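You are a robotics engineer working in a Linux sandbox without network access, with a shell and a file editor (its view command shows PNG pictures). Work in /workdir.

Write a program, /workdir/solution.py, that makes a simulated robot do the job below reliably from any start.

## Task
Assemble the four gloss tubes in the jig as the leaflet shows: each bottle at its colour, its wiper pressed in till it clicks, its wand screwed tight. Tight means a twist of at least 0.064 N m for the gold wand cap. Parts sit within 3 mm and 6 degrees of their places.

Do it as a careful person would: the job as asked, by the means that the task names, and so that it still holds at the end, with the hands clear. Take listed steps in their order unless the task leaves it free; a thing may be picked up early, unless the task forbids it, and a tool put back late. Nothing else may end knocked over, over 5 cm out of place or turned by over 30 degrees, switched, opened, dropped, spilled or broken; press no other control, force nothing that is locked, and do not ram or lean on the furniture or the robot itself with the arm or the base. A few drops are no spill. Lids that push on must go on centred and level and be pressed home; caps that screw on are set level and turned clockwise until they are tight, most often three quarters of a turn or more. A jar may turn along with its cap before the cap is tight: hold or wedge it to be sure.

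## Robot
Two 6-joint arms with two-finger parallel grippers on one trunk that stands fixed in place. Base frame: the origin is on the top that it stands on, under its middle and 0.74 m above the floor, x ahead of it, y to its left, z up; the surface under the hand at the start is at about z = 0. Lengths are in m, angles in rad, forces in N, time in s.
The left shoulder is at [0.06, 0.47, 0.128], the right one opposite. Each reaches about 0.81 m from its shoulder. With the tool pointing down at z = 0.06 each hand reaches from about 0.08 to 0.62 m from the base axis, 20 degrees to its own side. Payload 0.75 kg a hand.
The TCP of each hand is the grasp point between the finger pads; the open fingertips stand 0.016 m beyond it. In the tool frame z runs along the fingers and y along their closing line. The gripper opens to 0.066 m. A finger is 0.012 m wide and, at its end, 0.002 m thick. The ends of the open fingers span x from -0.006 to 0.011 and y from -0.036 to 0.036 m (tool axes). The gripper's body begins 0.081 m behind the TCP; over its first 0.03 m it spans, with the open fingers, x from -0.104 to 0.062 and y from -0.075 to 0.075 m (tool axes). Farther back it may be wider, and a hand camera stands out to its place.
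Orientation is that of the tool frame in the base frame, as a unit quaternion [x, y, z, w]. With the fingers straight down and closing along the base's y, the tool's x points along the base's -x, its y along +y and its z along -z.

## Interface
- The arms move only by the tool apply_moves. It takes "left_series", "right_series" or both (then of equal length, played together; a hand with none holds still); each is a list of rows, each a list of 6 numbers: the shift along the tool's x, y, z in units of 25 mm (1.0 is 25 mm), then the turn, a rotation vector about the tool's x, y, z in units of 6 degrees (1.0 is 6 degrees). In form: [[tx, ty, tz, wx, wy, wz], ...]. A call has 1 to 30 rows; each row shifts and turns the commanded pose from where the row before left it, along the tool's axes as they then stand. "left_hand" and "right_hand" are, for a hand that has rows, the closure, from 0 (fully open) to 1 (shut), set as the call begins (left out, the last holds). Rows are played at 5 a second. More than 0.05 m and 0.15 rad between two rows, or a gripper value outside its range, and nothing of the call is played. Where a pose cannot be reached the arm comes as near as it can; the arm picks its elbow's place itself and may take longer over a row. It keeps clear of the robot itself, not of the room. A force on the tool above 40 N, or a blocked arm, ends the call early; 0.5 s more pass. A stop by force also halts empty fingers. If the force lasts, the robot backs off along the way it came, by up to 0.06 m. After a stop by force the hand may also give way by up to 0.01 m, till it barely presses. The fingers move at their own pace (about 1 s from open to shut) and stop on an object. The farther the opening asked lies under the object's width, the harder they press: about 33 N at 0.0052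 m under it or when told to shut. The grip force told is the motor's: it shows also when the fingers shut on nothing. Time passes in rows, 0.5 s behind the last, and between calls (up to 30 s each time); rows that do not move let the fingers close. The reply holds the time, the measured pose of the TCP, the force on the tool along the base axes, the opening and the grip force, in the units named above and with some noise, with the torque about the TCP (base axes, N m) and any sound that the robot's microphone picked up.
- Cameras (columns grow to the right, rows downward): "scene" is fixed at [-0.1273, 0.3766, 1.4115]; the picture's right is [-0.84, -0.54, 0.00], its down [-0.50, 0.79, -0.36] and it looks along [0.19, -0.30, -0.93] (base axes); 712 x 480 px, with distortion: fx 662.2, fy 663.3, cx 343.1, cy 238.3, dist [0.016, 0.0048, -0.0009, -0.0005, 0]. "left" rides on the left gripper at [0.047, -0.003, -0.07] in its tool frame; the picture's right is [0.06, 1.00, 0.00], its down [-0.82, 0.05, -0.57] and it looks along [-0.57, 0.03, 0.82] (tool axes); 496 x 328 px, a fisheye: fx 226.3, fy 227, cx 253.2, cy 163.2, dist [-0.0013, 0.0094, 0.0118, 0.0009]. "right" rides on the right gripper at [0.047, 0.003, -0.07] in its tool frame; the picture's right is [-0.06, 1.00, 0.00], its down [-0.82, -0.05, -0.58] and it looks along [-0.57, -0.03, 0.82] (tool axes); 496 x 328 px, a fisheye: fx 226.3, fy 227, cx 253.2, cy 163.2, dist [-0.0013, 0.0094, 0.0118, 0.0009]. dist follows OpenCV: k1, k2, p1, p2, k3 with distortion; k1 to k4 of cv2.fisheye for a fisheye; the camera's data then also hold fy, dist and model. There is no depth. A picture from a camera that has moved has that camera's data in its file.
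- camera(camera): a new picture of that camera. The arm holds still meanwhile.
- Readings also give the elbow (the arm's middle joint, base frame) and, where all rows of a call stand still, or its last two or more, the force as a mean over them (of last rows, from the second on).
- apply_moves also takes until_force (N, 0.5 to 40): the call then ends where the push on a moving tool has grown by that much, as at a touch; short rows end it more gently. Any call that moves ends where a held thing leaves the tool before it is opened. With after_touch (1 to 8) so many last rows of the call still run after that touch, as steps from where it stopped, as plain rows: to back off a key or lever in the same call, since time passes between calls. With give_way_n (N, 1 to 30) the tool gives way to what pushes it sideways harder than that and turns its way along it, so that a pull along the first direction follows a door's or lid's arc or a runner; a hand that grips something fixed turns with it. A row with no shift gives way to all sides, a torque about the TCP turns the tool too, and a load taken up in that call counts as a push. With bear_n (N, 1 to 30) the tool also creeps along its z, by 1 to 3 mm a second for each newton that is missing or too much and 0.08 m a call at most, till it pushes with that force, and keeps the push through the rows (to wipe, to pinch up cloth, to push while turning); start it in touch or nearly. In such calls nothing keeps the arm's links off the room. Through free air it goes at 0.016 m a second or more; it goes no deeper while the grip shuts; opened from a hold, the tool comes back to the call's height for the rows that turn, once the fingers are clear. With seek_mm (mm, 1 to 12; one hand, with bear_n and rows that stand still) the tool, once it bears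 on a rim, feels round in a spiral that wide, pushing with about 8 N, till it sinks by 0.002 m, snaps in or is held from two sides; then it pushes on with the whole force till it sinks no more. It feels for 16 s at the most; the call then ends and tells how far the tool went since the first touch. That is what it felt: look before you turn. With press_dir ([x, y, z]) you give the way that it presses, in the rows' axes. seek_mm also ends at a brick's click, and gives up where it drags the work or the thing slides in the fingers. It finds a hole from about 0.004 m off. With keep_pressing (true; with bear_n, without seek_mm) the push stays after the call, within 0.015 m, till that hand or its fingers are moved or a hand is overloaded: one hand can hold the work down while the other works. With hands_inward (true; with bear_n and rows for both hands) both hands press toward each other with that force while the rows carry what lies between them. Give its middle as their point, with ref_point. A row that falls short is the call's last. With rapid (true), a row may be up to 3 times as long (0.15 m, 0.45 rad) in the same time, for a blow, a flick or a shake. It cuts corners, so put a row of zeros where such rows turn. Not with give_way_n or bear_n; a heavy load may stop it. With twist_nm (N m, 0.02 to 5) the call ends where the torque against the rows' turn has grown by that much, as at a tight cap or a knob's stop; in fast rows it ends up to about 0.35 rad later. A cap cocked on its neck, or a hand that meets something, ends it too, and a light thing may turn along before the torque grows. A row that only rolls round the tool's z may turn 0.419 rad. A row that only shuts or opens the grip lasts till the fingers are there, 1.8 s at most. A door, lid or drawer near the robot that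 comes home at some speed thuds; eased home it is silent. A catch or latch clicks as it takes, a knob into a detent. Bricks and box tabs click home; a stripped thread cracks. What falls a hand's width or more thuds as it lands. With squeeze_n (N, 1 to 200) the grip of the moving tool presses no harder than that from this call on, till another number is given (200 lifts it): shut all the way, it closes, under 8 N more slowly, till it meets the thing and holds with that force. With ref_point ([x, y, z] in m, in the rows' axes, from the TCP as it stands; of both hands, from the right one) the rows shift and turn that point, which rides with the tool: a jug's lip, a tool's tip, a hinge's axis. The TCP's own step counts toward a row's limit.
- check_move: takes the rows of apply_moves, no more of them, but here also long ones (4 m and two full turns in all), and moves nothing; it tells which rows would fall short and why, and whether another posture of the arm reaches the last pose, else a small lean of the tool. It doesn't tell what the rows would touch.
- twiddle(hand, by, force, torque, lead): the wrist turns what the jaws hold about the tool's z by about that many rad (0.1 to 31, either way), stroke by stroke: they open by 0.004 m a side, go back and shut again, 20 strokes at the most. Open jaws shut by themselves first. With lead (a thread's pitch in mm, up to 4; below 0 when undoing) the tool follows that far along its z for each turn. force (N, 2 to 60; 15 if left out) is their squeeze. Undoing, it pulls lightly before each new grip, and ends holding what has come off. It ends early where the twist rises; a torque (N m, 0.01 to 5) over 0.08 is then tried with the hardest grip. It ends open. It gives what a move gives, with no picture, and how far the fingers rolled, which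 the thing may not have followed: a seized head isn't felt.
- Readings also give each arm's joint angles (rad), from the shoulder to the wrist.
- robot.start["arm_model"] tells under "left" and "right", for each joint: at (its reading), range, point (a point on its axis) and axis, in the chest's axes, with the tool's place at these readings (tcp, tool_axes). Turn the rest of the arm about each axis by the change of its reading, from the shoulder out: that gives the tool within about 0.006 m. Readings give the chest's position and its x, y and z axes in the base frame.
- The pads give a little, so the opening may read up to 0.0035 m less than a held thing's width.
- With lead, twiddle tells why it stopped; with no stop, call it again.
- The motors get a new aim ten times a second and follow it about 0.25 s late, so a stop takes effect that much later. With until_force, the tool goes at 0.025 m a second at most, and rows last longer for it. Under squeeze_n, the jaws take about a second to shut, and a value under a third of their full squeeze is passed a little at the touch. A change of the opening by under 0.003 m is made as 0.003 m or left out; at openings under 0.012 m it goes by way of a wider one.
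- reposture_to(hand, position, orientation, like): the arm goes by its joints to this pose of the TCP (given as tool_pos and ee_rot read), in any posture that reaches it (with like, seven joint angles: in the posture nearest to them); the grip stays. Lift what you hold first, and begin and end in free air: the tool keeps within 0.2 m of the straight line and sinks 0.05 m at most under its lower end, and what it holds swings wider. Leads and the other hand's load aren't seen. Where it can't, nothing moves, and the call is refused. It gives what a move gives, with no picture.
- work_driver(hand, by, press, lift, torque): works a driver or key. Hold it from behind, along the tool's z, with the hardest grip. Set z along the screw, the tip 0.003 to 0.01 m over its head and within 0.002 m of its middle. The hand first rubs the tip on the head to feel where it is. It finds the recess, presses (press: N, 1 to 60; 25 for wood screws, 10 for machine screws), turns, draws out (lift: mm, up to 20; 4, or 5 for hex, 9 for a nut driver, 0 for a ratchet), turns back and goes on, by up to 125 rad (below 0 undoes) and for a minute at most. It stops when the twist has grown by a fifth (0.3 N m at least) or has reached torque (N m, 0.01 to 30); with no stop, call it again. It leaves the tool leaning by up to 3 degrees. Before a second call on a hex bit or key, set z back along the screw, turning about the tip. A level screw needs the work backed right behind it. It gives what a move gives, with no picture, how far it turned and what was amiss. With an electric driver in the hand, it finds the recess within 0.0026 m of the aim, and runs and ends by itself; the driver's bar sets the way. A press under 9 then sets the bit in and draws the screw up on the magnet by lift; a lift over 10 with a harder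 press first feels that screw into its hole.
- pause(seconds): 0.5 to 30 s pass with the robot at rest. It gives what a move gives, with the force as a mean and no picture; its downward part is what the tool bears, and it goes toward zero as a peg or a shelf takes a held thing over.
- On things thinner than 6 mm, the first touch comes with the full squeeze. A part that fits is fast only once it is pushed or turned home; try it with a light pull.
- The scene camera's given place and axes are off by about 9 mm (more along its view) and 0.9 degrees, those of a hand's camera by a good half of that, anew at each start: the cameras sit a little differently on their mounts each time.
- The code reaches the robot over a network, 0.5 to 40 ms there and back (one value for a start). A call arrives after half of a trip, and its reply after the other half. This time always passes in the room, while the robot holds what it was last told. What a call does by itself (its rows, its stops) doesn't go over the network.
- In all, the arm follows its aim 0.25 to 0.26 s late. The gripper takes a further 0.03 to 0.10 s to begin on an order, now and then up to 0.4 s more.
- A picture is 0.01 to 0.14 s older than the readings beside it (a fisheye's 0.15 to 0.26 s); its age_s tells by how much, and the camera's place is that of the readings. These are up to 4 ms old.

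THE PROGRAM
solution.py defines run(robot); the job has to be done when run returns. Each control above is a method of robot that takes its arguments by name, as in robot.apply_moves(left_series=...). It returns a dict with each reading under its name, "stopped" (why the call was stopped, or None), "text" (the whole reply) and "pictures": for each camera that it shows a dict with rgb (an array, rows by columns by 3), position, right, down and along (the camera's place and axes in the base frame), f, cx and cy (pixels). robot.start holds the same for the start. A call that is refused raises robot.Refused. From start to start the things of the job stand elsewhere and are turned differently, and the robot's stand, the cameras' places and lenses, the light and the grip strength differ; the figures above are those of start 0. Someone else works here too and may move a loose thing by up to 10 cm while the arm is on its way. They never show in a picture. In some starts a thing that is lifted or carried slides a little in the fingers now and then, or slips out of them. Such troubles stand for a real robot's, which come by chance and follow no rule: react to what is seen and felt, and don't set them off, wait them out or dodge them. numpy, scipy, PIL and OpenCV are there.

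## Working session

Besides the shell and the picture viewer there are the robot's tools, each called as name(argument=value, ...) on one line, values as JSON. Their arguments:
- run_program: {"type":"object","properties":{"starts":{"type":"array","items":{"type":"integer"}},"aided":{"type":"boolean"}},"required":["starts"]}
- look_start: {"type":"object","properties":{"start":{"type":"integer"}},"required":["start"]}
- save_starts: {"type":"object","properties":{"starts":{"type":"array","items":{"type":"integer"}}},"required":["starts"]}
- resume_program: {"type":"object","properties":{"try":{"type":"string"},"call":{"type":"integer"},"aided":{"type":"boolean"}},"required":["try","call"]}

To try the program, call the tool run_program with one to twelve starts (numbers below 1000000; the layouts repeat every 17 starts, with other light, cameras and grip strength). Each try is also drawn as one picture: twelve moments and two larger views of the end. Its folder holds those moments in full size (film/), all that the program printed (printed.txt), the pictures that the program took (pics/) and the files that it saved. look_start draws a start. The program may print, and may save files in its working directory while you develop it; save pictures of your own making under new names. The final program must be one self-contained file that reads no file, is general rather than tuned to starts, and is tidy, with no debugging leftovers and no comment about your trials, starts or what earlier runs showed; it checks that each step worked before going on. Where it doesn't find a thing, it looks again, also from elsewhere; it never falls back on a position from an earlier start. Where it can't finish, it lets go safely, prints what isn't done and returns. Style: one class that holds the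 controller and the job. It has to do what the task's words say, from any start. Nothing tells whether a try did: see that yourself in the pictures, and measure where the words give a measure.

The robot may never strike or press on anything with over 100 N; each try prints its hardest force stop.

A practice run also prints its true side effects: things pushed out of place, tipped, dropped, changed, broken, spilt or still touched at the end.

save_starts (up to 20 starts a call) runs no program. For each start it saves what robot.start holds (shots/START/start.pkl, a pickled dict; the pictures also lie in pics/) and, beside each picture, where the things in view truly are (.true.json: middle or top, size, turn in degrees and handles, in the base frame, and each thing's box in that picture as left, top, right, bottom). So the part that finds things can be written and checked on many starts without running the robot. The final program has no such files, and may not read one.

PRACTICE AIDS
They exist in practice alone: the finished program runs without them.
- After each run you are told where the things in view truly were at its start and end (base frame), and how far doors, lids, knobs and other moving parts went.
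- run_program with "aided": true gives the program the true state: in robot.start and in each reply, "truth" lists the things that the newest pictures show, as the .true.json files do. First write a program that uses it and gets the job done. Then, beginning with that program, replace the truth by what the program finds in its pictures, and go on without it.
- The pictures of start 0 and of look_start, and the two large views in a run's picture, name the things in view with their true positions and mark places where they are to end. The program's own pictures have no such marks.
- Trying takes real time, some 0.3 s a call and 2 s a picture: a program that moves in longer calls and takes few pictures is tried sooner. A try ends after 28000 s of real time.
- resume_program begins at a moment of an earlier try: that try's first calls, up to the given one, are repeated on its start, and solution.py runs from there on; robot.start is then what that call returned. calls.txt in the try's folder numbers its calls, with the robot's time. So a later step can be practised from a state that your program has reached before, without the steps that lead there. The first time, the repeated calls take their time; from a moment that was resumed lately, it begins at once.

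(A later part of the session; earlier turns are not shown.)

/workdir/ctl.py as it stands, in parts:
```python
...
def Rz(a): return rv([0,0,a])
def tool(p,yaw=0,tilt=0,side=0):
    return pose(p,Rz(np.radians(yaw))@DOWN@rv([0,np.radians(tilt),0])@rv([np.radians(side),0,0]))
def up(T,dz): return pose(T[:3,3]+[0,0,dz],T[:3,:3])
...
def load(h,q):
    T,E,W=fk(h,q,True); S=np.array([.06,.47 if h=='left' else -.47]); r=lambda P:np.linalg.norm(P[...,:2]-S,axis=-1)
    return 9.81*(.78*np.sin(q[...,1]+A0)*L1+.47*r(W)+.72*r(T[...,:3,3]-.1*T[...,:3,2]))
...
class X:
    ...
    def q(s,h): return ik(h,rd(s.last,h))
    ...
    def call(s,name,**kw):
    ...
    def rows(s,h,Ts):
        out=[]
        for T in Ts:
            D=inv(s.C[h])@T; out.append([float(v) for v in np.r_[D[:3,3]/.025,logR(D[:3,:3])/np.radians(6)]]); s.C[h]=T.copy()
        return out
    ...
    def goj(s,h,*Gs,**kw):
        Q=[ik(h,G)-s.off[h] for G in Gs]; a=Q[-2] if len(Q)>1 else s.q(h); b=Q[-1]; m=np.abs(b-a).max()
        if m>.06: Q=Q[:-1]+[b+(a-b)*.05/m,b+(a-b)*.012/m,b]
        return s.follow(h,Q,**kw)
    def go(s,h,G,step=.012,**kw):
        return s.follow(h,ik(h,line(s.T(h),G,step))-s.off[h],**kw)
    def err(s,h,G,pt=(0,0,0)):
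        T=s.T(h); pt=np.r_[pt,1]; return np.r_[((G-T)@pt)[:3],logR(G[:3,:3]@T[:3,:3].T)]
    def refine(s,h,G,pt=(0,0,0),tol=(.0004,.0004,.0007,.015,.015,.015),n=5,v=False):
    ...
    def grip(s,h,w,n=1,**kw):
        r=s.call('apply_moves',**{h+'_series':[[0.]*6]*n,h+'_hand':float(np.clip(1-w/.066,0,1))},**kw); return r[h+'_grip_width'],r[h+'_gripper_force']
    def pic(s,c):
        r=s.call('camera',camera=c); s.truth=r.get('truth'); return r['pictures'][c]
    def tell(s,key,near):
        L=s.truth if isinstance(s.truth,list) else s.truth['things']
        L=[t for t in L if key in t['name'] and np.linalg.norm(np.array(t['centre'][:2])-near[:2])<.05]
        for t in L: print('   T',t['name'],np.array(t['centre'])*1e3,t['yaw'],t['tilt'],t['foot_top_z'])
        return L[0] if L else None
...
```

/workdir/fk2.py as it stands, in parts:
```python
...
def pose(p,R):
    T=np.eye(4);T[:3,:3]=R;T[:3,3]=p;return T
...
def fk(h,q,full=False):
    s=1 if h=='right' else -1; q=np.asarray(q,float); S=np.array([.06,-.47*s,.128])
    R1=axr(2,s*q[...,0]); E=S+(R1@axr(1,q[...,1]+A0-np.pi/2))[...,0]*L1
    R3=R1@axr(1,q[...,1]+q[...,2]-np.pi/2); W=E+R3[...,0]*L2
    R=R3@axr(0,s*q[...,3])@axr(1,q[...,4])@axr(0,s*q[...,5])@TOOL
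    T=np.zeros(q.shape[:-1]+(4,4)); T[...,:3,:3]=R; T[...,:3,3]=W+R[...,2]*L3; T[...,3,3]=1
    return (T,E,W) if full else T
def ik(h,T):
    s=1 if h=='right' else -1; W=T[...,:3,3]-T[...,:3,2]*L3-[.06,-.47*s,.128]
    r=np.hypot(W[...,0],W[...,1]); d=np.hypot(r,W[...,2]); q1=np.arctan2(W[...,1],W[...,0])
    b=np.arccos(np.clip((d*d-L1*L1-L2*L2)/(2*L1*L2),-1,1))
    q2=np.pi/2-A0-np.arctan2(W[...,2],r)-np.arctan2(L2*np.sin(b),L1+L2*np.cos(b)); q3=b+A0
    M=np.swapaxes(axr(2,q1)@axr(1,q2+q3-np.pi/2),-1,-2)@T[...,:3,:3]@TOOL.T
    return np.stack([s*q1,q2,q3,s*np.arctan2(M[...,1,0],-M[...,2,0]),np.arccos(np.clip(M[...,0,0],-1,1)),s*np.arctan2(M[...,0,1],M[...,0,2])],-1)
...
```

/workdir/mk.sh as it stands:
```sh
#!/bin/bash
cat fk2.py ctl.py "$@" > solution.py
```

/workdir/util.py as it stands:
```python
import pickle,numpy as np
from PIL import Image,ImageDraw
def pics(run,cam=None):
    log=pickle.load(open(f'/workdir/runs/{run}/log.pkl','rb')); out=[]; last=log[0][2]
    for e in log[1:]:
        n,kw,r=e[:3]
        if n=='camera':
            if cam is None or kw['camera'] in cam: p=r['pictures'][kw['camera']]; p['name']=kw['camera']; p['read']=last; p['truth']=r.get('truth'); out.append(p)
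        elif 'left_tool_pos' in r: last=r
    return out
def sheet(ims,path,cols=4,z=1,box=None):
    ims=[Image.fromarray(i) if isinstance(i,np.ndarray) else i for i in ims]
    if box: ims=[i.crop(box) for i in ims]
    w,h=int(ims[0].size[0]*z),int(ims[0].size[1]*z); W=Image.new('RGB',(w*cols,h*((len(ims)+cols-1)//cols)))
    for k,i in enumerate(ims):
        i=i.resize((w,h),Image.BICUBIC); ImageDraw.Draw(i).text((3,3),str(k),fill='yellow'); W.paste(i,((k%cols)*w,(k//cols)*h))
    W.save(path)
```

resume_program(try="007_start3", call=181, aided=true)

```text
start 3: the program ran to its end; ended at 373 s after 69 calls; force stops 1, the hardest at 43 N; side effects: none; picture: runs/008_start3/film.png
truly, at the start (base frame, m): capping jig middle [0.268, 0.073, 0.017], turned -90.0 degrees; pink gloss bottle middle [0.383, 0.367, 0.037], turned -17.0 degrees; red gloss bottle middle [0.248, 0.468, 0.037], turned -122.0 degrees; orange gloss bottle middle [0.256, 0.291, 0.043], turned -85.0 degrees; purple gloss bottle middle [0.314, 0.36, 0.043], turned -85.0 degrees; neck wiper middle [0.164, -0.044, 0.006], turned -7.0 degrees; gold wand cap middle [0.404, 0.089, 0.012], turned 136.0 degrees; neck wiper middle [0.146, -0.172, 0.006], turned 100.0 degrees; gold wand cap middle [0.363, -0.292, 0.012], turned 128.0 degrees; neck wiper middle [0.152, -0.281, 0.006], turned -119.0 degrees; gold wand cap middle [0.366, -0.36, 0.011], turned 35.0 degrees; neck wiper middle [0.253, -0.276, 0.014], turned -90.0 degrees; gold wand cap middle [0.349, -0.131, 0.056], turned -136.0 degrees; wand rack middle [0.288, -0.198, 0.034], turned -90.0 degrees; gloss tube leaflet middle [0.534, 0.049, 0.133], turned -102.0 degrees; black air hose middle [0.443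, -0.295, 0.004]
truly, at the end (base frame, m): capping jig middle [0.268, 0.073, 0.017], turned -90.0 degrees; pink gloss bottle middle [0.383, 0.367, 0.037], turned -17.0 degrees; red gloss bottle middle [0.248, 0.468, 0.037], turned -122.0 degrees; orange gloss bottle middle [0.276, 0.044, 0.047], turned -90.0 degrees; purple gloss bottle middle [0.276, -0.014, 0.047], turned -89.0 degrees; neck wiper middle [0.276, -0.014, 0.078], turned -3.0 degrees; gold wand cap middle [0.404, 0.089, 0.012], turned 136.0 degrees; neck wiper middle [0.276, 0.044, 0.078], turned 91.0 degrees; gold wand cap middle [0.363, -0.292, 0.012], turned 128.0 degrees; neck wiper middle [0.152, -0.281, 0.006], turned -119.0 degrees; gold wand cap middle [0.276, -0.014, 0.061], turned 94.0 degrees; neck wiper middle [0.253, -0.276, 0.014], turned -90.0 degrees; gold wand cap middle [0.349, -0.131, 0.056], turned -136.0 degrees; bottle board middle [0.284, 0.326, 0.008], turned -86.0 degrees; wand rack middle [0.288, -0.198, 0.034], turned -90.0 degrees; gloss tube leaflet middle [0.534, 0.049, 0.133], turned -102.0 degrees
 gold wand cap [277. -11.  78.] 89.0 1 [0.034, 0.121]
0 [-0.9 -1.6 -3.1 -4.   4.3  0.6] [ 0.  -1.2  2.3]
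   T gold wand cap [276. -11.  73.] 89.0 1 [0.029, 0.116]
-0.004 [ -1.   -1.8  -6.9 -11.2   9.9  -5.4] [-1.3 -4.5  8.3]
   T gold wand cap [277. -11.  73.] 89.0 1 [0.029, 0.116]
(0.05, 0.1)
   T gold wand cap [276. -14.  67.] 92.0 0 [0.023, 0.11]
   T gold wand cap [276. -14.  67.] 92.0 0 [0.023, 0.11]
[-0.5 -0.7 -1.1 -2.4 10.7 -1.8]
call 62
  # 62 twiddle None ['fingers rolled: 4.765', 'strokes: 6']
.3]
right_mean force: [-0.77, -1.86, -0.87]
right_moment: [0.13, -0.1, 0.07]
right_grip_width: 0.0655
right_gripper_force: 0.0
right_joint angles: [1.108, 0.539, 0.0, 1.222, 0.049, 1.365, 1.695]
right_elbow: [0.151, -0.2862, 0.355]
chest position: [-0.0, 0.0, 0.128]
chest axes: [[1.0, 0.0, 0.0], [0.0, 1.0, 0.0], [0.0, 0.0, 1.0]]
stops so far: 1, the hardest at 43 N
fingers rolled: 4.765
strokes: 6
[   1.2    3.3   12.7  -18.9   -6.8 1714.2]
   T gold wand cap [276. -14.  64.] 152.0 0 [0.021, 0.108]
   T purple gloss bottle [276. -14.  47.] -90.0 0 [0.01, 0.083]
  # 64 twiddle None ['fingers rolled: 6.999', 'strokes: 9']
0.3]
right_mean force: [-0.09, -0.3, -0.26]
right_moment: [0.16, 0.0, -0.04]
right_grip_width: 0.0338
right_gripper_force: 0.0
right_joint angles: [1.107, 0.538, 0.0, 1.244, 0.051, 1.347, 2.34]
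right_elbow: [0.1518, -0.2872, 0.355]
chest position: [-0.0, 0.0, 0.128]
chest axes: [[1.0, 0.0, 0.0], [0.0, 1.0, 0.0], [0.0, 0.0, 1.0]]
stops so far: 1, the hardest at 43 N
fingers rolled: 6.999
strokes: 9
[   1.3    5.4   18.   -15.6  -15.  2363.9]
   T gold wand cap [276. -14.  61.] 119.0 0 [0.018, 0.105]
   T purple gloss bottle [276. -14.  47.] -91.0 0 [0.01, 0.083]
  # 66 twiddle the twist at the wrist rose to the torque asked for ['fingers rolled: 0.14', 'strokes: 2', 'stopped: the twist at the wrist rose to the torque asked for']
, 0.01, -0.03]
right_grip_width: 0.0336
right_gripper_force: 0.0
right_joint angles: [1.105, 0.538, 0.0, 1.244, 0.051, 1.353, -0.407]
right_elbow: [0.1518, -0.2872, 0.355]
chest position: [-0.0, 0.0, 0.128]
chest axes: [[1.0, 0.0, 0.0], [0.0, 1.0, 0.0], [0.0, 0.0, 1.0]]
stops so far: 1, the hardest at 43 N
fingers rolled: 0.14
strokes: 2
stopped: the twist at the wrist rose to the torque asked for
[   1.6    6.4   18.4  -10.4    4.8 -380. ]
   T gold wand cap [276. -14.  61.] 94.0 0 [0.017, 0.104]
   T purple gloss bottle [276. -14.  47.] -89.0 0 [0.01, 0.083]
   T gold wand cap [276. -14.  61.] 94.0 0 [0.017, 0.104]
```

```bash
cd /workdir; grep -v "^right_\|^chest\|^stops" runs/008_start3/printed.txt | cut -c1-200 | head -48; cat > t1.py <<'E'
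from util import *
P=pics('008_start3',('left','right'))
print(len(P))
sheet([P[i]['rgb'] for i in(0,1,2,3,5,7,9,11,13,14,15,16,17,18,19,21)],'viz/b.png',4,z=1)
import pickle
log=pickle.load(open('runs/008_start3/log.pkl','rb'))
for e in log:
    if e[0]=='twiddle': print(e[2]['t'],[k for k in e[2] if not k.startswith(('left','right'))]); print(e[2]['text'][:200])
print(log[60][2]['t'])
P=pics('007_start3',('left','right'))
print(len(P))
sheet([P[i]['rgb'] for i in(0,1,2,3,4,10,11,12,13,14,15,17,19,20,21,22)],'viz/a.png',4,z=1)
E
python t1.py
```

```text
[ 0.   0.3  2.   0.4  1.2 -2.4] [ 1.4  0.3  2.  -1.5  0.8 -1. ]
[ -1.2  -2.   -1.2 -14.5   8.2   5. ]
   T gold wand cap [ 366. -360.   11.] 35.0 90 [-0.003, 0.025]
[ 0.7  0.6 -0.2  3.8 10.1 -0.1]
(0.0209, 24.1)
   T gold wand cap [ 366. -359.  158.] 35.0 91 [0.143, 0.174]
[ -0.4  -1.   -0.2 -14.9  18.    7.6]
   T gold wand cap [275. -12. 138.] 88.0 1 [0.094, 0.181]
0.055 [ 0.7 -1.7 -1.5 -6.3  4.  -2.5] [-0.4 -0.7  1.4]
   T gold wand cap [275. -11. 126.] 89.0 1 [0.083, 0.17]
0.045 [ -0.7  -1.2  -3.5 -11.5   2.1  -2.3] [1.  0.2 2.4]
   T gold wand cap [276. -11. 118.] 89.0 1 [0.075, 0.162]
0.035 [-0.7 -1.4 -4.2 -2.9  3.3 -2.6] [-0.1 -0.1  2.7]
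   T gold wand cap [276. -11. 109.] 89.0 1 [0.065, 0.152]
call 35
0.025 [-0.9 -1.3 -3.1 -6.8  1.5 -8.8] [-0.1  0.1  2.4]
   T gold wand cap [276. -11.  98.] 89.0 1 [0.054, 0.142]
0.015 [-1.  -1.6 -3.3 -4.4  2.9 -3.1] [ 0.9 -1.4  3.3]
   T gold wand cap [276. -11.  88.] 89.0 1 [0.044, 0.132]
0.008 [-1.1 -1.5 -2.9 -6.1  4.5 -2.4] [-1.2  0.8  2.6]
   T gold wand cap [277. -11.  81.] 89.0 1 [0.037, 0.124]
0.004 [-1.1 -1.7 -4.  -4.5  4.6 -1.6] [-0.5 -1.9  2.3]
   T gold wand cap [277. -11.  78.] 89.0 1 [0.034, 0.121]
0 [-0.9 -1.6 -3.1 -4.   4.3  0.6] [ 0.  -1.2  2.3]
   T gold wand cap [276. -11.  73.] 89.0 1 [0.029, 0.116]
-0.004 [ -1.   -1.8  -6.9 -11.2   9.9  -5.4] [-1.3 -4.5  8.3]
   T gold wand cap [277. -11.  73.] 89.0 1 [0.029, 0.116]
(0.05, 0.1)
   T gold wand cap [276. -14.  67.] 92.0 0 [0.023, 0.11]
   T gold wand cap [276. -14.  67.] 92.0 0 [0.023, 0.11]
[-0.5 -0.7 -1.1 -2.4 10.7 -1.8]
call 62
  # 62 twiddle None ['fingers rolled: 4.765', 'strokes: 6']
.3]
fingers rolled: 4.765
strokes: 6
[   1.2    3.3   12.7  -18.9   -6.8 1714.2]
   T gold wand cap [276. -14.  64.] 152.0 0 [0.021, 0.108]
   T purple gloss bottle [276. -14.  47.] -90.0 0 [0.01, 0.083]
  # 64 twiddle None ['fingers rolled: 6.999', 'strokes: 9']
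0.3]
fingers rolled: 6.999
strokes: 9
[   1.3    5.4   18.   -15.6  -15.  2363.9]
   T gold wand cap [276. -14.  61.] 119.0 0 [0.018, 0.105]
   T purple gloss bottle [276. -14.  47.] -91.0 0 [0.01, 0.083]
  # 66 twiddle the twist at the wrist rose to the torque asked for ['fingers rolled: 0.14', 'strokes: 2', 'stopped: the twist at the wrist rose to the torque asked for']
, 0.01, -0.03]
22
285.7 ['stopped', 'text', 't', 'chest position', 'chest axes', 'stops so far', 'fingers rolled', 'strokes', 'truth', 'pictures']
t: 285.7
left_tool_pos: [0.2529, 0.2848, 0.2023]
left_ee_rot: [0.312, 0.95, 0.011, 0.004]
left_ft_force: [-0.1, -1.1, 0.3]
left_mean force: [-0.03, 0.12, -0.17]
left_moment: [0.02, 0.01, 0.04]
left_gr
351.3 ['stopped', 'text', 't', 'chest position', 'chest axes', 'stops so far', 'fingers rolled', 'strokes', 'truth', 'pictures']
t: 351.3
left_tool_pos: [0.2529, 0.2848, 0.2023]
left_ee_rot: [0.312, 0.95, 0.011, 0.004]
left_ft_force: [-0.6, 0.3, -0.4]
left_mean force: [0.09, 0.04, -0.09]
left_moment: [0.01, -0.01, 0.0]
left_gri
371.2 ['stopped', 'text', 't', 'chest position', 'chest axes', 'stops so far', 'fingers rolled', 'strokes', 'truth', 'pictures']
t: 371.2
left_tool_pos: [0.2529, 0.2848, 0.2023]
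left_ee_rot: [0.312, 0.95, 0.011, 0.004]
left_ft_force: [-0.1, 0.2, 0.5]
left_mean force: [-0.08, -0.06, -0.18]
left_moment: [0.01, 0.02, 0.02]
left_gr
201.4
36
```

View /workdir/viz/b.png

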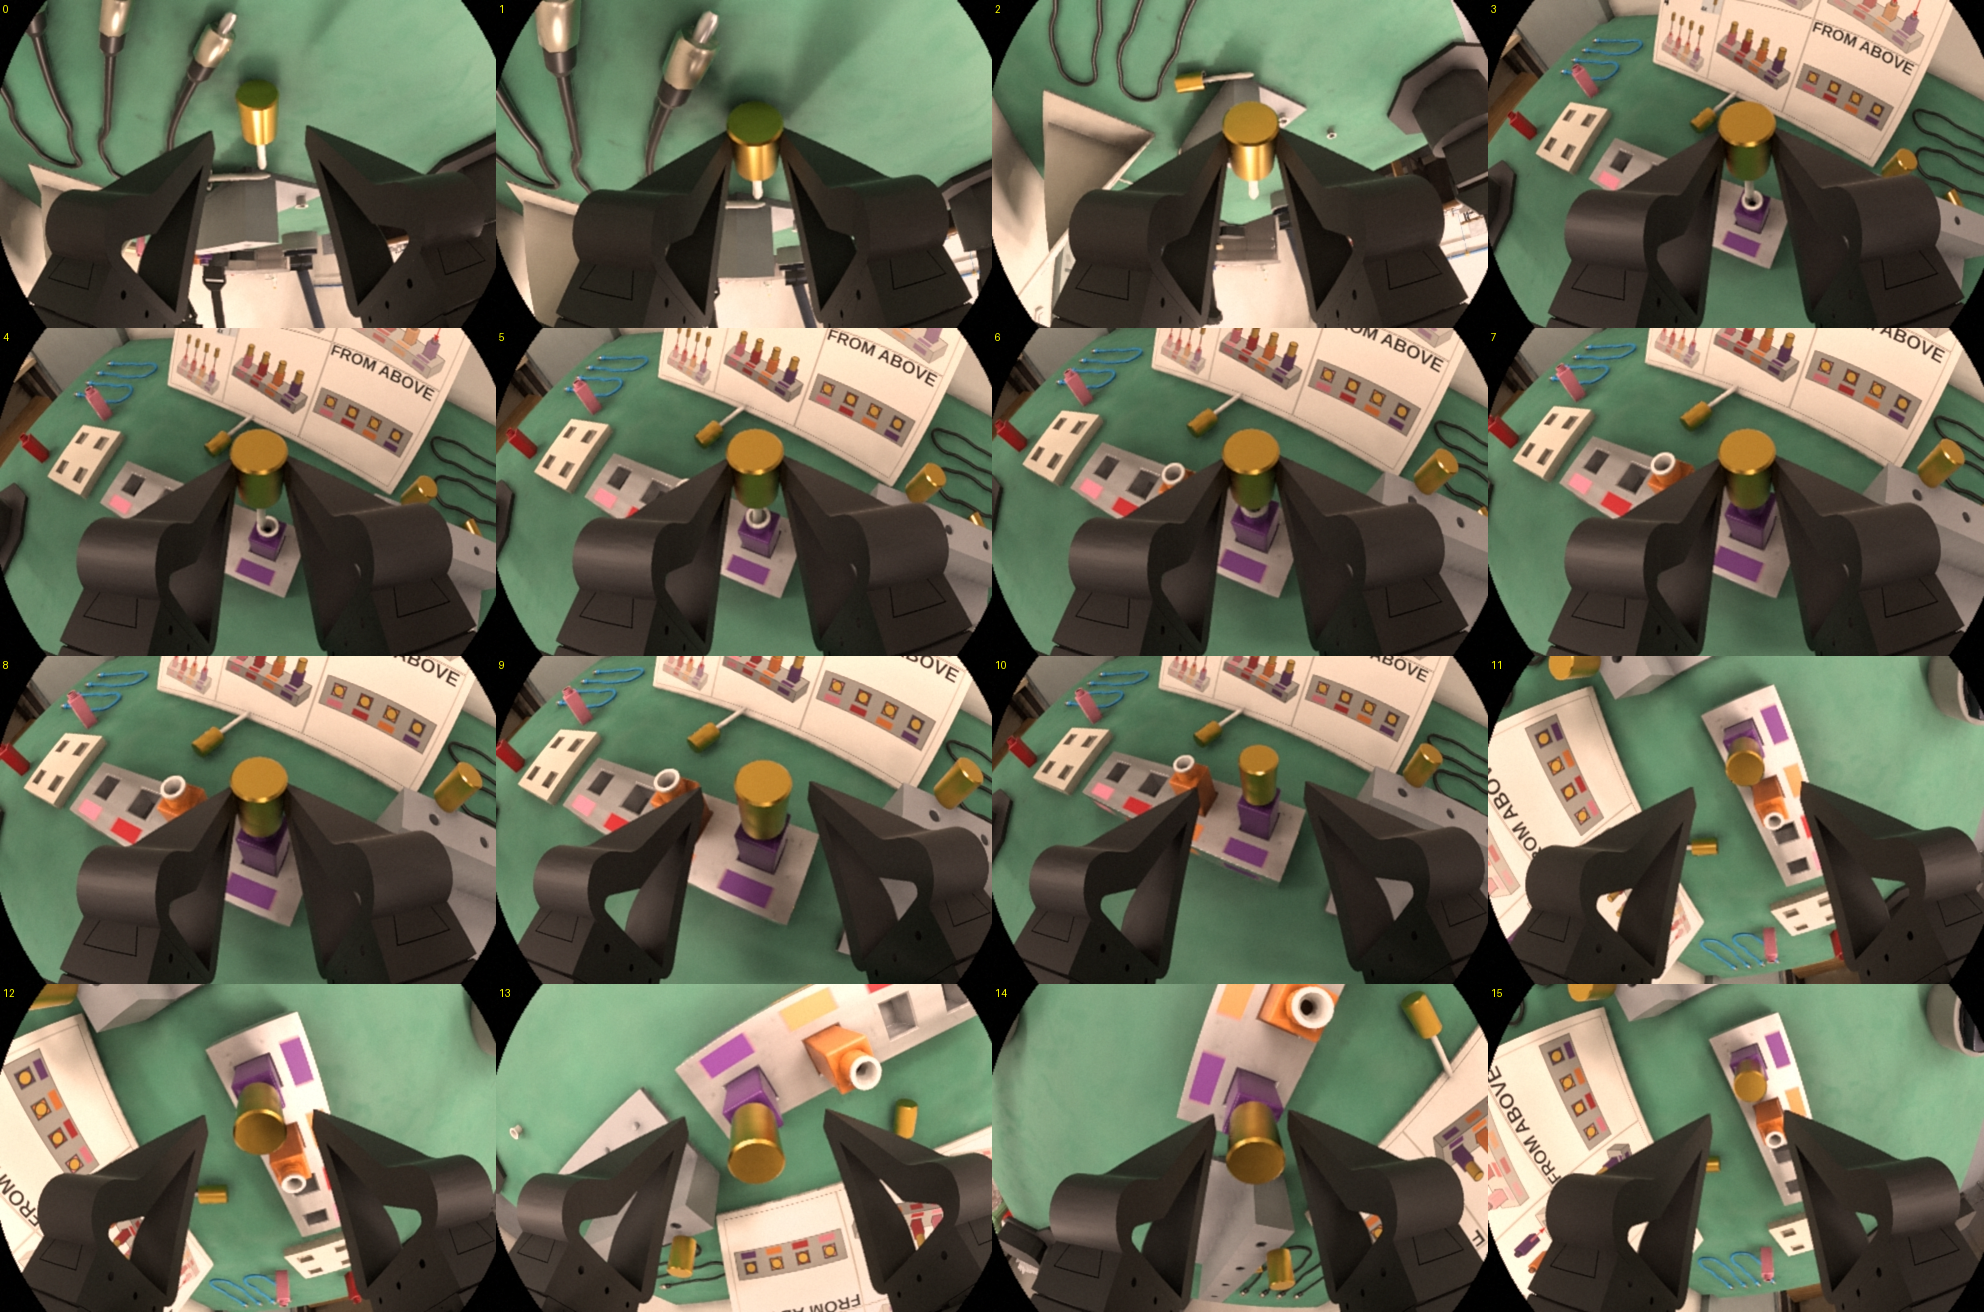

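View /workdir/viz/a.png

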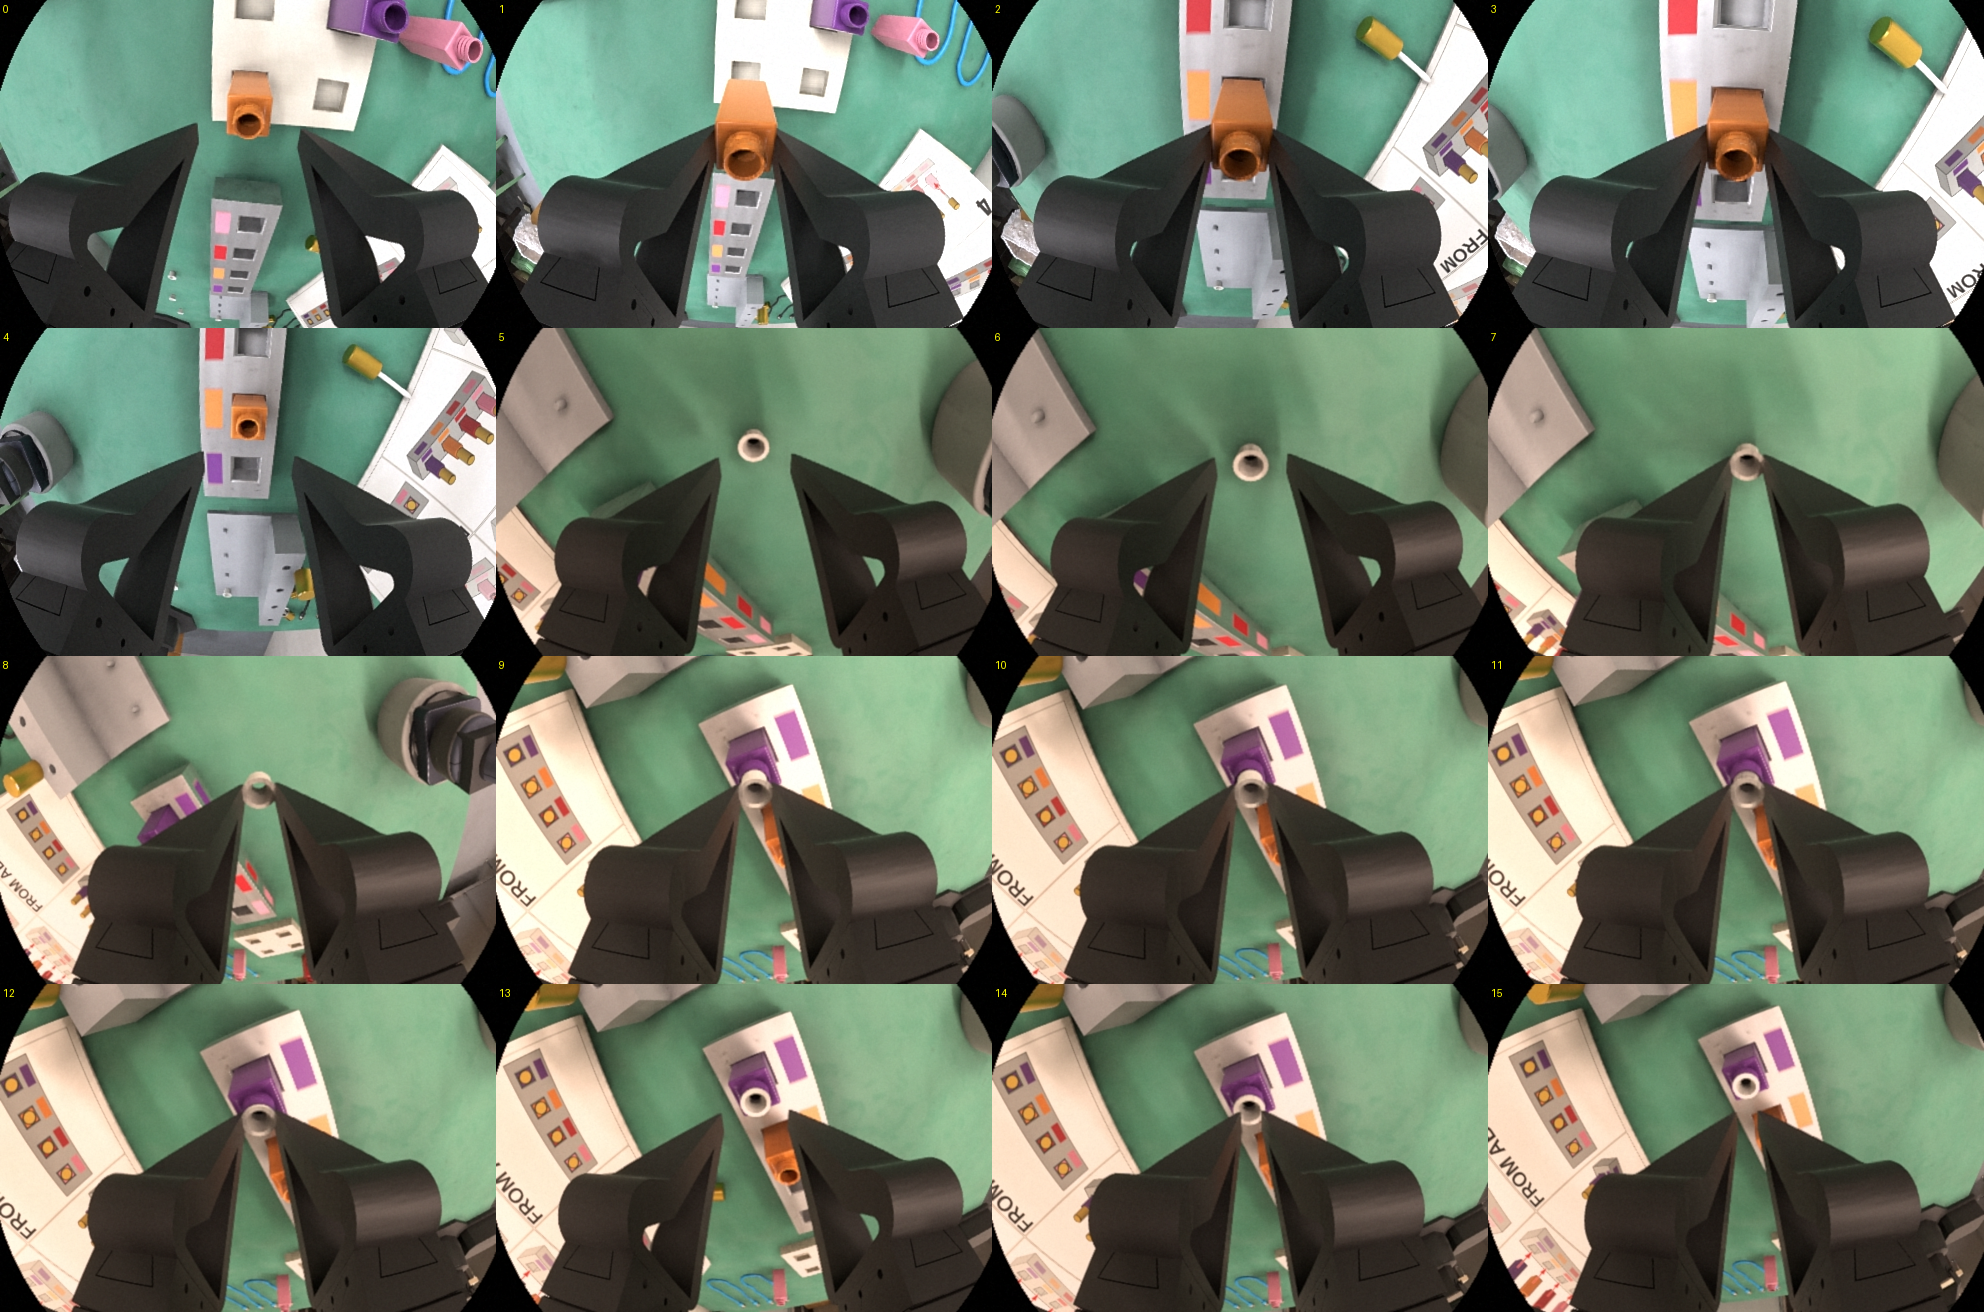

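```bash
cd /workdir
grep -n twiddle runs/008_start3/calls.txt; head -3 runs/008_start3/calls.txt | cut -c1-150
cat > p3.py <<'E'
def roll(x,h,a,step=.4,dz=0,**kw):
    n=int(np.ceil(abs(a)/step)); C=x.C[h]
    return x.call('apply_moves',**{h+'_series':x.rows(h,[C@pose([0,0,dz*(i+1)/n],Rz(a*(i+1)/n)) for i in range(n)])},**kw)
def job(x):
    h='right'; P=np.array([.276,-.014,.085]); G=tool(P+[0,0,.024],70); q=ik(h,G); q[5]=-2.9+x.off[h][5]; G=fk(h,q)
    x.goj(h,up(G,.02)); x.go(h,G); print(x.refine(h,G))
    def rep(tag,pic=False):
        r=x.last; print(tag,'q6 %.3f lag %.1f'%(x.q(h)[5],(ik(h,x.C[h])-x.q(h))[5]*1e3),'M',r[h+'_moment'],'F',r[h+'_ft_force'],x.err(h,G)[:3]*1e3,r[h+'_grip_width'],r[h+'_gripper_force'],r['t'])
        if pic: x.pic(h); x.tell('wand',P)
    for k in range(2):
        x.grip(h,0,squeeze_n=12); rep('grip',True)
        for i in range(2): roll(x,h,2.8,dz=.0013,twist_nm=.05); rep('turn',True)
        x.grip(h,.036); roll(x,h,-5.6); rep('back')
    x.grip(h,0,squeeze_n=20); rep('grip',True); print('call',len(x.log))
    for i in range(45):
        r=roll(x,h,.07); rep(i,i%5==4 or 'heard' in r['text'])
    x.grip(h,.04); rep('open',True); x.tell('bottle',P); x.tell('jig',np.array([.268,.073]))
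E
./mk.sh p3.py
```

```text
243:243 285.7 s twiddle
245:245 351.3 s twiddle
247:247 371.2 s twiddle
1 2.4 s apply_moves
2 5.3 s apply_moves
3 6.9 s apply_moves
```

resume_program(try="008_start3", call=242, aided=true)

```text
start 3: the program ran to its end; ended at 268 s after 81 calls; force stops 0; side effects: none; picture: runs/009_start3/film.png
truly, at the start (base frame, m): capping jig middle [0.268, 0.073, 0.017], turned -90.0 degrees; pink gloss bottle middle [0.383, 0.367, 0.037], turned -17.0 degrees; red gloss bottle middle [0.248, 0.468, 0.037], turned -122.0 degrees; orange gloss bottle middle [0.256, 0.291, 0.043], turned -85.0 degrees; purple gloss bottle middle [0.314, 0.36, 0.043], turned -85.0 degrees; neck wiper middle [0.164, -0.044, 0.006], turned -7.0 degrees; gold wand cap middle [0.404, 0.089, 0.012], turned 136.0 degrees; neck wiper middle [0.146, -0.172, 0.006], turned 100.0 degrees; gold wand cap middle [0.363, -0.292, 0.012], turned 128.0 degrees; neck wiper middle [0.152, -0.281, 0.006], turned -119.0 degrees; gold wand cap middle [0.366, -0.36, 0.011], turned 35.0 degrees; neck wiper middle [0.253, -0.276, 0.014], turned -90.0 degrees; gold wand cap middle [0.349, -0.131, 0.056], turned -136.0 degrees; wand rack middle [0.288, -0.198, 0.034], turned -90.0 degrees; gloss tube leaflet middle [0.534, 0.049, 0.133], turned -102.0 degrees; black air hose middle [0.443, -0.295, 0.004]
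truly, at the end (base frame, m): capping jig middle [0.268, 0.073, 0.017], turned -90.0 degrees; pink gloss bottle middle [0.383, 0.367, 0.037], turned -17.0 degrees; red gloss bottle middle [0.248, 0.468, 0.037], turned -122.0 degrees; orange gloss bottle middle [0.275, 0.044, 0.047], turned -90.0 degrees; purple gloss bottle middle [0.275, -0.014, 0.047], turned -90.0 degrees; gold wand cap middle [0.404, 0.089, 0.012], turned 136.0 degrees; neck wiper middle [0.275, 0.044, 0.078], turned 91.0 degrees; gold wand cap middle [0.363, -0.292, 0.012], turned 128.0 degrees; neck wiper middle [0.152, -0.281, 0.006], turned -119.0 degrees; gold wand cap middle [0.275, -0.014, 0.061], turned 91.0 degrees; neck wiper middle [0.253, -0.276, 0.014], turned -90.0 degrees; gold wand cap middle [0.349, -0.131, 0.056], turned -136.0 degrees; bottle board middle [0.284, 0.326, 0.008], turned -86.0 degrees; wand rack middle [0.288, -0.198, 0.034], turned -90.0 degrees; gloss tube leaflet middle [0.534, 0.049, 0.133], turned -102.0 degrees; blue air hose middle [0.443, 0.44, 0.004]
ap [276. -14.  62.] 90.0 1 [0.018, 0.105]
25 q6 -1.090 lag 15.7 M [-0.36, 0.1, 0.33] F [2.8, 2.4, 2.0] [ 1.2  1.3 -0. ] 0.0205 18.9 252.0
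26 q6 -1.023 lag 18.5 M [-0.21, 0.0, 0.3] F [0.2, -1.9, 0.0] [1.8 1.3 0. ] 0.0207 19.1 252.8
27 q6 -0.952 lag 17.4 M [-0.3, 0.09, 0.23] F [-0.6, 0.5, -0.1] [1.7 1.2 0. ] 0.0209 20.1 253.5
28 q6 -0.879 lag 14.5 M [-0.05, 0.04, 0.26] F [-1.3, -2.1, 0.5] [ 1.9  1.  -0.2] 0.0209 18.8 254.3
29 q6 -0.799 lag 4.2 M [-0.08, 0.11, 0.16] F [0.2, -0.7, 0.5] [ 1.3  1.2 -0.2] 0.0207 19.4 255.1
   T gold wand cap [275. -14.  62.] 90.0 0 [0.018, 0.105]
30 q6 -0.732 lag 7.6 M [0.05, -0.08, 0.14] F [-2.0, -5.0, -0.1] [ 1.9  1.1 -0.5] 0.0205 19.0 255.8
31 q6 -0.663 lag 8.8 M [-0.05, 0.1, 0.2] F [0.2, 1.5, 0.0] [ 1.7  1.2 -0.5] 0.0205 18.9 256.6
32 q6 -0.596 lag 11.8 M [-0.18, 0.19, 0.26] F [2.3, 3.1, 0.6] [ 1.5  1.2 -0.5] 0.0205 18.0 257.3
33 q6 -0.535 lag 20.8 M [-0.11, 0.11, 0.31] F [0.9, 1.8, 0.9] [ 1.6  0.8 -0.5] 0.0205 19.0 258.2
34 q6 -0.459 lag 14.4 M [0.16, -0.02, 0.26] F [-1.7, -3.7, -0.9] [ 1.6  1.4 -0.4] 0.0207 19.4 259.0
   T gold wand cap [275. -14.  62.] 90.0 1 [0.018, 0.106]
35 q6 -0.389 lag 14.6 M [-0.15, 0.15, 0.24] F [-0.7, -1.3, -0.5] [ 1.8  0.9 -0.7] 0.0207 19.4 259.8
36 q6 -0.314 lag 9.5 M [0.1, -0.05, 0.18] F [-3.0, -6.1, -1.0] [ 1.9  1.1 -1.1] 0.0207 18.7 260.6
37 q6 -0.245 lag 11.1 M [-0.08, 0.14, 0.22] F [-0.8, 0.1, -0.5] [ 1.8  0.7 -1.2] 0.0205 19.1 261.4
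38 q6 -0.171 lag 6.3 M [0.14, -0.01, 0.14] F [-3.6, -6.8, -5.5] [ 2.1  0.8 -2. ] 0.0205 18.9 262.2
39 q6 -0.103 lag 9.0 M [-0.11, 0.19, 0.22] F [-0.1, -0.7, -0.8] [ 2.   0.5 -2. ] 0.0203 18.5 263.0
   T gold wand cap [275. -14.  63.] 90.0 1 [0.019, 0.107]
40 q6 -0.041 lag 16.9 M [-0.01, 0.05, 0.31] F [-0.8, -1.5, -3.0] [ 1.8  0.5 -2.1] 0.0203 18.4 263.9
41 q6 0.030 lag 15.7 M [0.11, 0.01, 0.31] F [-2.3, -4.5, -4.8] [ 1.2  0.7 -2.1] 0.0205 19.0 264.6
42 q6 0.103 lag 13.0 M [0.05, -0.02, 0.25] F [-0.1, -2.2, -1.5] [ 1.1  0.6 -2.1] 0.0207 19.5 265.3
43 q6 0.174 lag 12.1 M [0.16, -0.03, 0.21] F [0.1, -2.4, -3.1] [ 1.   0.8 -2.1] 0.0207 19.9 266.1
44 q6 0.241 lag 14.3 M [-0.17, -0.03, 0.22] F [1.7, 3.3, 0.8] [ 1.   0.9 -2.2] 0.0207 18.7 266.8
   T gold wand cap [275. -14.  63.] 90.0 0 [0.02, 0.107]
open q6 0.255 lag 0.7 M [-0.07, 0.05, 0.02] F [1.1, 3.0, 0.2] [ 0.9  0.9 -2.2] 0.0397 0.2 268.0
   T gold wand cap [275. -14.  61.] 91.0 0 [0.017, 0.104]
   T purple gloss bottle [275. -14.  47.] -90.0 0 [0.01, 0.083]
   T capping jig [268.  73.  17.] -90.0 0 [0.0, 0.034]
```

```bash
cd /workdir; cat runs/009_start3/printed.txt | cut -c1-200
```

```text
[  0.2   0.2   0.8 -29.4  22.5   6.1]
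grip q6 -2.889 lag -5.4 M [0.05, -0.09, 0.0] F [1.9, 3.8, -0.7] [0.3 0.2 0.3] 0.0213 10.8 213.4
   T gold wand cap [276. -14.  67.] 92.0 0 [0.024, 0.111]
turn q6 -0.096 lag 1.4 M [-0.25, 0.07, -0.01] F [3.6, 5.5, 0.3] [0.2 1.8 1.3] 0.0211 10.9 215.3
   T gold wand cap [276. -14.  66.] -69.0 1 [0.022, 0.11]
turn q6 2.698 lag 7.6 M [-0.2, 0.0, 0.02] F [3.4, 5.2, 0.6] [0.2 1.5 1.8] 0.0211 10.3 217.3
   T gold wand cap [276. -15.  65.] 130.0 1 [0.021, 0.109]
back q6 -2.878 lag -16.6 M [-0.04, -0.06, 0.03] F [1.4, 1.5, -0.6] [0.2 1.3 0.9] 0.0359 0.0 221.6
grip q6 -2.887 lag -7.3 M [-0.13, 0.03, 0.06] F [1.3, 5.8, -0.2] [0.6 1.1 1. ] 0.0205 10.3 223.2
   T gold wand cap [276. -14.  65.] 130.0 1 [0.021, 0.109]
turn q6 -0.102 lag 7.6 M [-0.18, 0.05, 0.02] F [1.4, 3.0, 0.8] [0.  1.7 0.6] 0.0207 10.4 225.1
   T gold wand cap [276. -14.  65.] -30.0 0 [0.021, 0.109]
turn q6 2.707 lag -1.4 M [-0.06, -0.04, 0.04] F [0.6, -0.2, -1.2] [0.1 1.6 2.2] 0.0207 10.8 227.2
   T gold wand cap [276. -14.  63.] 168.0 1 [0.019, 0.107]
back q6 -2.882 lag -12.3 M [0.08, -0.05, -0.01] F [-1.2, -3.0, -1.2] [1.2 0.8 1. ] 0.0357 0.0 231.6
grip q6 -2.885 lag -9.0 M [0.09, -0.04, -0.02] F [-1.0, -2.2, -0.5] [ 0.4  0.7 -0.5] 0.0207 19.0 232.7
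   T gold wand cap [276. -14.  63.] 168.0 0 [0.019, 0.106]
call 26
0 q6 -2.825 lag 0.6 M [-0.32, 0.15, 0.02] F [2.3, 3.2, 1.6] [ 0.1  0.7 -0.3] 0.0207 19.1 233.5
1 q6 -2.754 lag -0.0 M [-0.3, 0.08, 0.05] F [3.8, 5.4, 4.4] [0.1 0.8 0.8] 0.0207 19.4 234.2
2 q6 -2.682 lag -2.0 M [-0.33, 0.03, 0.07] F [4.4, 5.6, 5.1] [-0.   0.9  0.9] 0.0207 18.9 234.9
3 q6 -2.612 lag -2.0 M [-0.36, 0.04, 0.03] F [2.6, 4.9, 4.6] [-0.2  1.   0.9] 0.0207 19.1 235.7
4 q6 -2.542 lag -2.3 M [0.1, -0.24, 0.0] F [-0.5, -2.6, -0.2] [-0.1  1.3  0.7] 0.0207 18.7 236.4
   T gold wand cap [276. -14.  61.] 149.0 0 [0.018, 0.105]
5 q6 -2.471 lag -3.1 M [-0.33, 0.11, -0.02] F [3.2, 4.0, 1.0] [-0.2  1.3  0.6] 0.0207 18.9 237.2
6 q6 -2.405 lag 1.0 M [-0.33, 0.0, -0.01] F [2.3, 3.2, 1.4] [-0.3  1.8  0.8] 0.0207 18.8 237.9
7 q6 -2.335 lag 0.3 M [-0.26, 0.05, 0.05] F [2.0, 0.6, 0.5] [-0.4  1.9  0.8] 0.0207 18.5 238.6
8 q6 -2.269 lag 4.2 M [-0.31, 0.08, 0.03] F [3.6, 3.5, 1.4] [-0.5  2.   0.8] 0.0207 19.3 239.4
9 q6 -2.196 lag 1.5 M [0.04, -0.21, 0.03] F [-0.6, -2.0, 0.4] [-0.6  2.2  0.8] 0.0207 19.0 240.1
   T gold wand cap [276. -14.  61.] 129.0 1 [0.018, 0.105]
10 q6 -2.126 lag 1.8 M [-0.31, 0.05, 0.05] F [2.9, 2.7, 1.1] [-0.7  2.3  0.8] 0.0207 19.0 240.9
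11 q6 -2.054 lag -0.4 M [-0.34, 0.12, 0.03] F [3.4, 3.5, 3.0] [-0.9  2.2  1. ] 0.0207 19.1 241.6
12 q6 -1.988 lag 3.9 M [-0.34, 0.06, 0.06] F [2.4, 4.9, 1.9] [-0.9  2.3  1. ] 0.0207 18.7 242.4
13 q6 -1.919 lag 4.2 M [-0.33, 0.1, 0.06] F [3.6, 4.3, 1.6] [-0.9  2.4  1.1] 0.0207 19.0 243.1
14 q6 -1.850 lag 5.6 M [-0.38, 0.05, 0.06] F [3.4, 2.8, 2.9] [-0.8  2.5  1.1] 0.0207 18.9 243.8
   T gold wand cap [277. -14.  61.] 109.0 1 [0.017, 0.105]
15 q6 -1.780 lag 5.5 M [-0.28, 0.06, 0.09] F [1.2, 0.3, 0.0] [-0.8  2.6  1.1] 0.0207 18.7 244.6
16 q6 -1.711 lag 6.6 M [-0.04, -0.07, 0.09] F [-0.9, -3.0, 1.0] [-0.8  2.6  1.1] 0.0207 19.7 245.3
17 q6 -1.642 lag 7.6 M [-0.26, 0.03, 0.14] F [0.0, -1.6, -0.2] [-0.7  2.6  1. ] 0.0207 19.7 246.1
18 q6 -1.574 lag 9.3 M [-0.23, 0.0, 0.15] F [-0.1, -3.1, -0.3] [-0.7  2.6  1. ] 0.0207 19.2 246.8
19 q6 -1.507 lag 12.7 M [-0.3, 0.07, 0.28] F [2.7, 2.4, 0.3] [-0.4  2.5  0.8] 0.0207 19.7 247.5
   T gold wand cap [276. -14.  61.] 90.0 1 [0.018, 0.105]
20 q6 -1.439 lag 15.0 M [-0.02, -0.17, 0.24] F [-1.4, -6.5, 0.3] [0.6 2.3 0.4] 0.0209 19.5 248.3
21 q6 -1.368 lag 13.5 M [-0.25, 0.01, 0.2] F [0.1, -2.2, -0.6] [0.7 2.2 0.3] 0.0209 19.8 249.1
22 q6 -1.292 lag 7.9 M [-0.3, 0.06, 0.17] F [2.0, 2.2, -0.1] [0.6 2.  0.2] 0.0207 18.9 249.8
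23 q6 -1.222 lag 7.3 M [-0.31, 0.13, 0.19] F [0.7, 1.4, 0.6] [0.7 1.9 0.2] 0.0205 19.0 250.5
24 q6 -1.154 lag 10.0 M [-0.31, 0.08, 0.26] F [1.3, 1.6, 0.4] [0.9 1.8 0.1] 0.0205 18.5 251.2
   T gold wand cap [276. -14.  62.] 90.0 1 [0.018, 0.105]
25 q6 -1.090 lag 15.7 M [-0.36, 0.1, 0.33] F [2.8, 2.4, 2.0] [ 1.2  1.3 -0. ] 0.0205 18.9 252.0
26 q6 -1.023 lag 18.5 M [-0.21, 0.0, 0.3] F [0.2, -1.9, 0.0] [1.8 1.3 0. ] 0.0207 19.1 252.8
27 q6 -0.952 lag 17.4 M [-0.3, 0.09, 0.23] F [-0.6, 0.5, -0.1] [1.7 1.2 0. ] 0.0209 20.1 253.5
28 q6 -0.879 lag 14.5 M [-0.05, 0.04, 0.26] F [-1.3, -2.1, 0.5] [ 1.9  1.  -0.2] 0.0209 18.8 254.3
29 q6 -0.799 lag 4.2 M [-0.08, 0.11, 0.16] F [0.2, -0.7, 0.5] [ 1.3  1.2 -0.2] 0.0207 19.4 255.1
   T gold wand cap [275. -14.  62.] 90.0 0 [0.018, 0.105]
30 q6 -0.732 lag 7.6 M [0.05, -0.08, 0.14] F [-2.0, -5.0, -0.1] [ 1.9  1.1 -0.5] 0.0205 19.0 255.8
31 q6 -0.663 lag 8.8 M [-0.05, 0.1, 0.2] F [0.2, 1.5, 0.0] [ 1.7  1.2 -0.5] 0.0205 18.9 256.6
32 q6 -0.596 lag 11.8 M [-0.18, 0.19, 0.26] F [2.3, 3.1, 0.6] [ 1.5  1.2 -0.5] 0.0205 18.0 257.3
33 q6 -0.535 lag 20.8 M [-0.11, 0.11, 0.31] F [0.9, 1.8, 0.9] [ 1.6  0.8 -0.5] 0.0205 19.0 258.2
34 q6 -0.459 lag 14.4 M [0.16, -0.02, 0.26] F [-1.7, -3.7, -0.9] [ 1.6  1.4 -0.4] 0.0207 19.4 259.0
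   T gold wand cap [275. -14.  62.] 90.0 1 [0.018, 0.106]
35 q6 -0.389 lag 14.6 M [-0.15, 0.15, 0.24] F [-0.7, -1.3, -0.5] [ 1.8  0.9 -0.7] 0.0207 19.4 259.8
36 q6 -0.314 lag 9.5 M [0.1, -0.05, 0.18] F [-3.0, -6.1, -1.0] [ 1.9  1.1 -1.1] 0.0207 18.7 260.6
37 q6 -0.245 lag 11.1 M [-0.08, 0.14, 0.22] F [-0.8, 0.1, -0.5] [ 1.8  0.7 -1.2] 0.0205 19.1 261.4
38 q6 -0.171 lag 6.3 M [0.14, -0.01, 0.14] F [-3.6, -6.8, -5.5] [ 2.1  0.8 -2. ] 0.0205 18.9 262.2
39 q6 -0.103 lag 9.0 M [-0.11, 0.19, 0.22] F [-0.1, -0.7, -0.8] [ 2.   0.5 -2. ] 0.0203 18.5 263.0
   T gold wand cap [275. -14.  63.] 90.0 1 [0.019, 0.107]
40 q6 -0.041 lag 16.9 M [-0.01, 0.05, 0.31] F [-0.8, -1.5, -3.0] [ 1.8  0.5 -2.1] 0.0203 18.4 263.9
41 q6 0.030 lag 15.7 M [0.11, 0.01, 0.31] F [-2.3, -4.5, -4.8] [ 1.2  0.7 -2.1] 0.0205 19.0 264.6
42 q6 0.103 lag 13.0 M [0.05, -0.02, 0.25] F [-0.1, -2.2, -1.5] [ 1.1  0.6 -2.1] 0.0207 19.5 265.3
43 q6 0.174 lag 12.1 M [0.16, -0.03, 0.21] F [0.1, -2.4, -3.1] [ 1.   0.8 -2.1] 0.0207 19.9 266.1
44 q6 0.241 lag 14.3 M [-0.17, -0.03, 0.22] F [1.7, 3.3, 0.8] [ 1.   0.9 -2.2] 0.0207 18.7 266.8
   T gold wand cap [275. -14.  63.] 90.0 0 [0.02, 0.107]
open q6 0.255 lag 0.7 M [-0.07, 0.05, 0.02] F [1.1, 3.0, 0.2] [ 0.9  0.9 -2.2] 0.0397 0.2 268.0
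   T gold wand cap [275. -14.  61.] 91.0 0 [0.017, 0.104]
   T purple gloss bottle [275. -14.  47.] -90.0 0 [0.01, 0.083]
   T capping jig [268.  73.  17.] -90.0 0 [0.0, 0.034]
```

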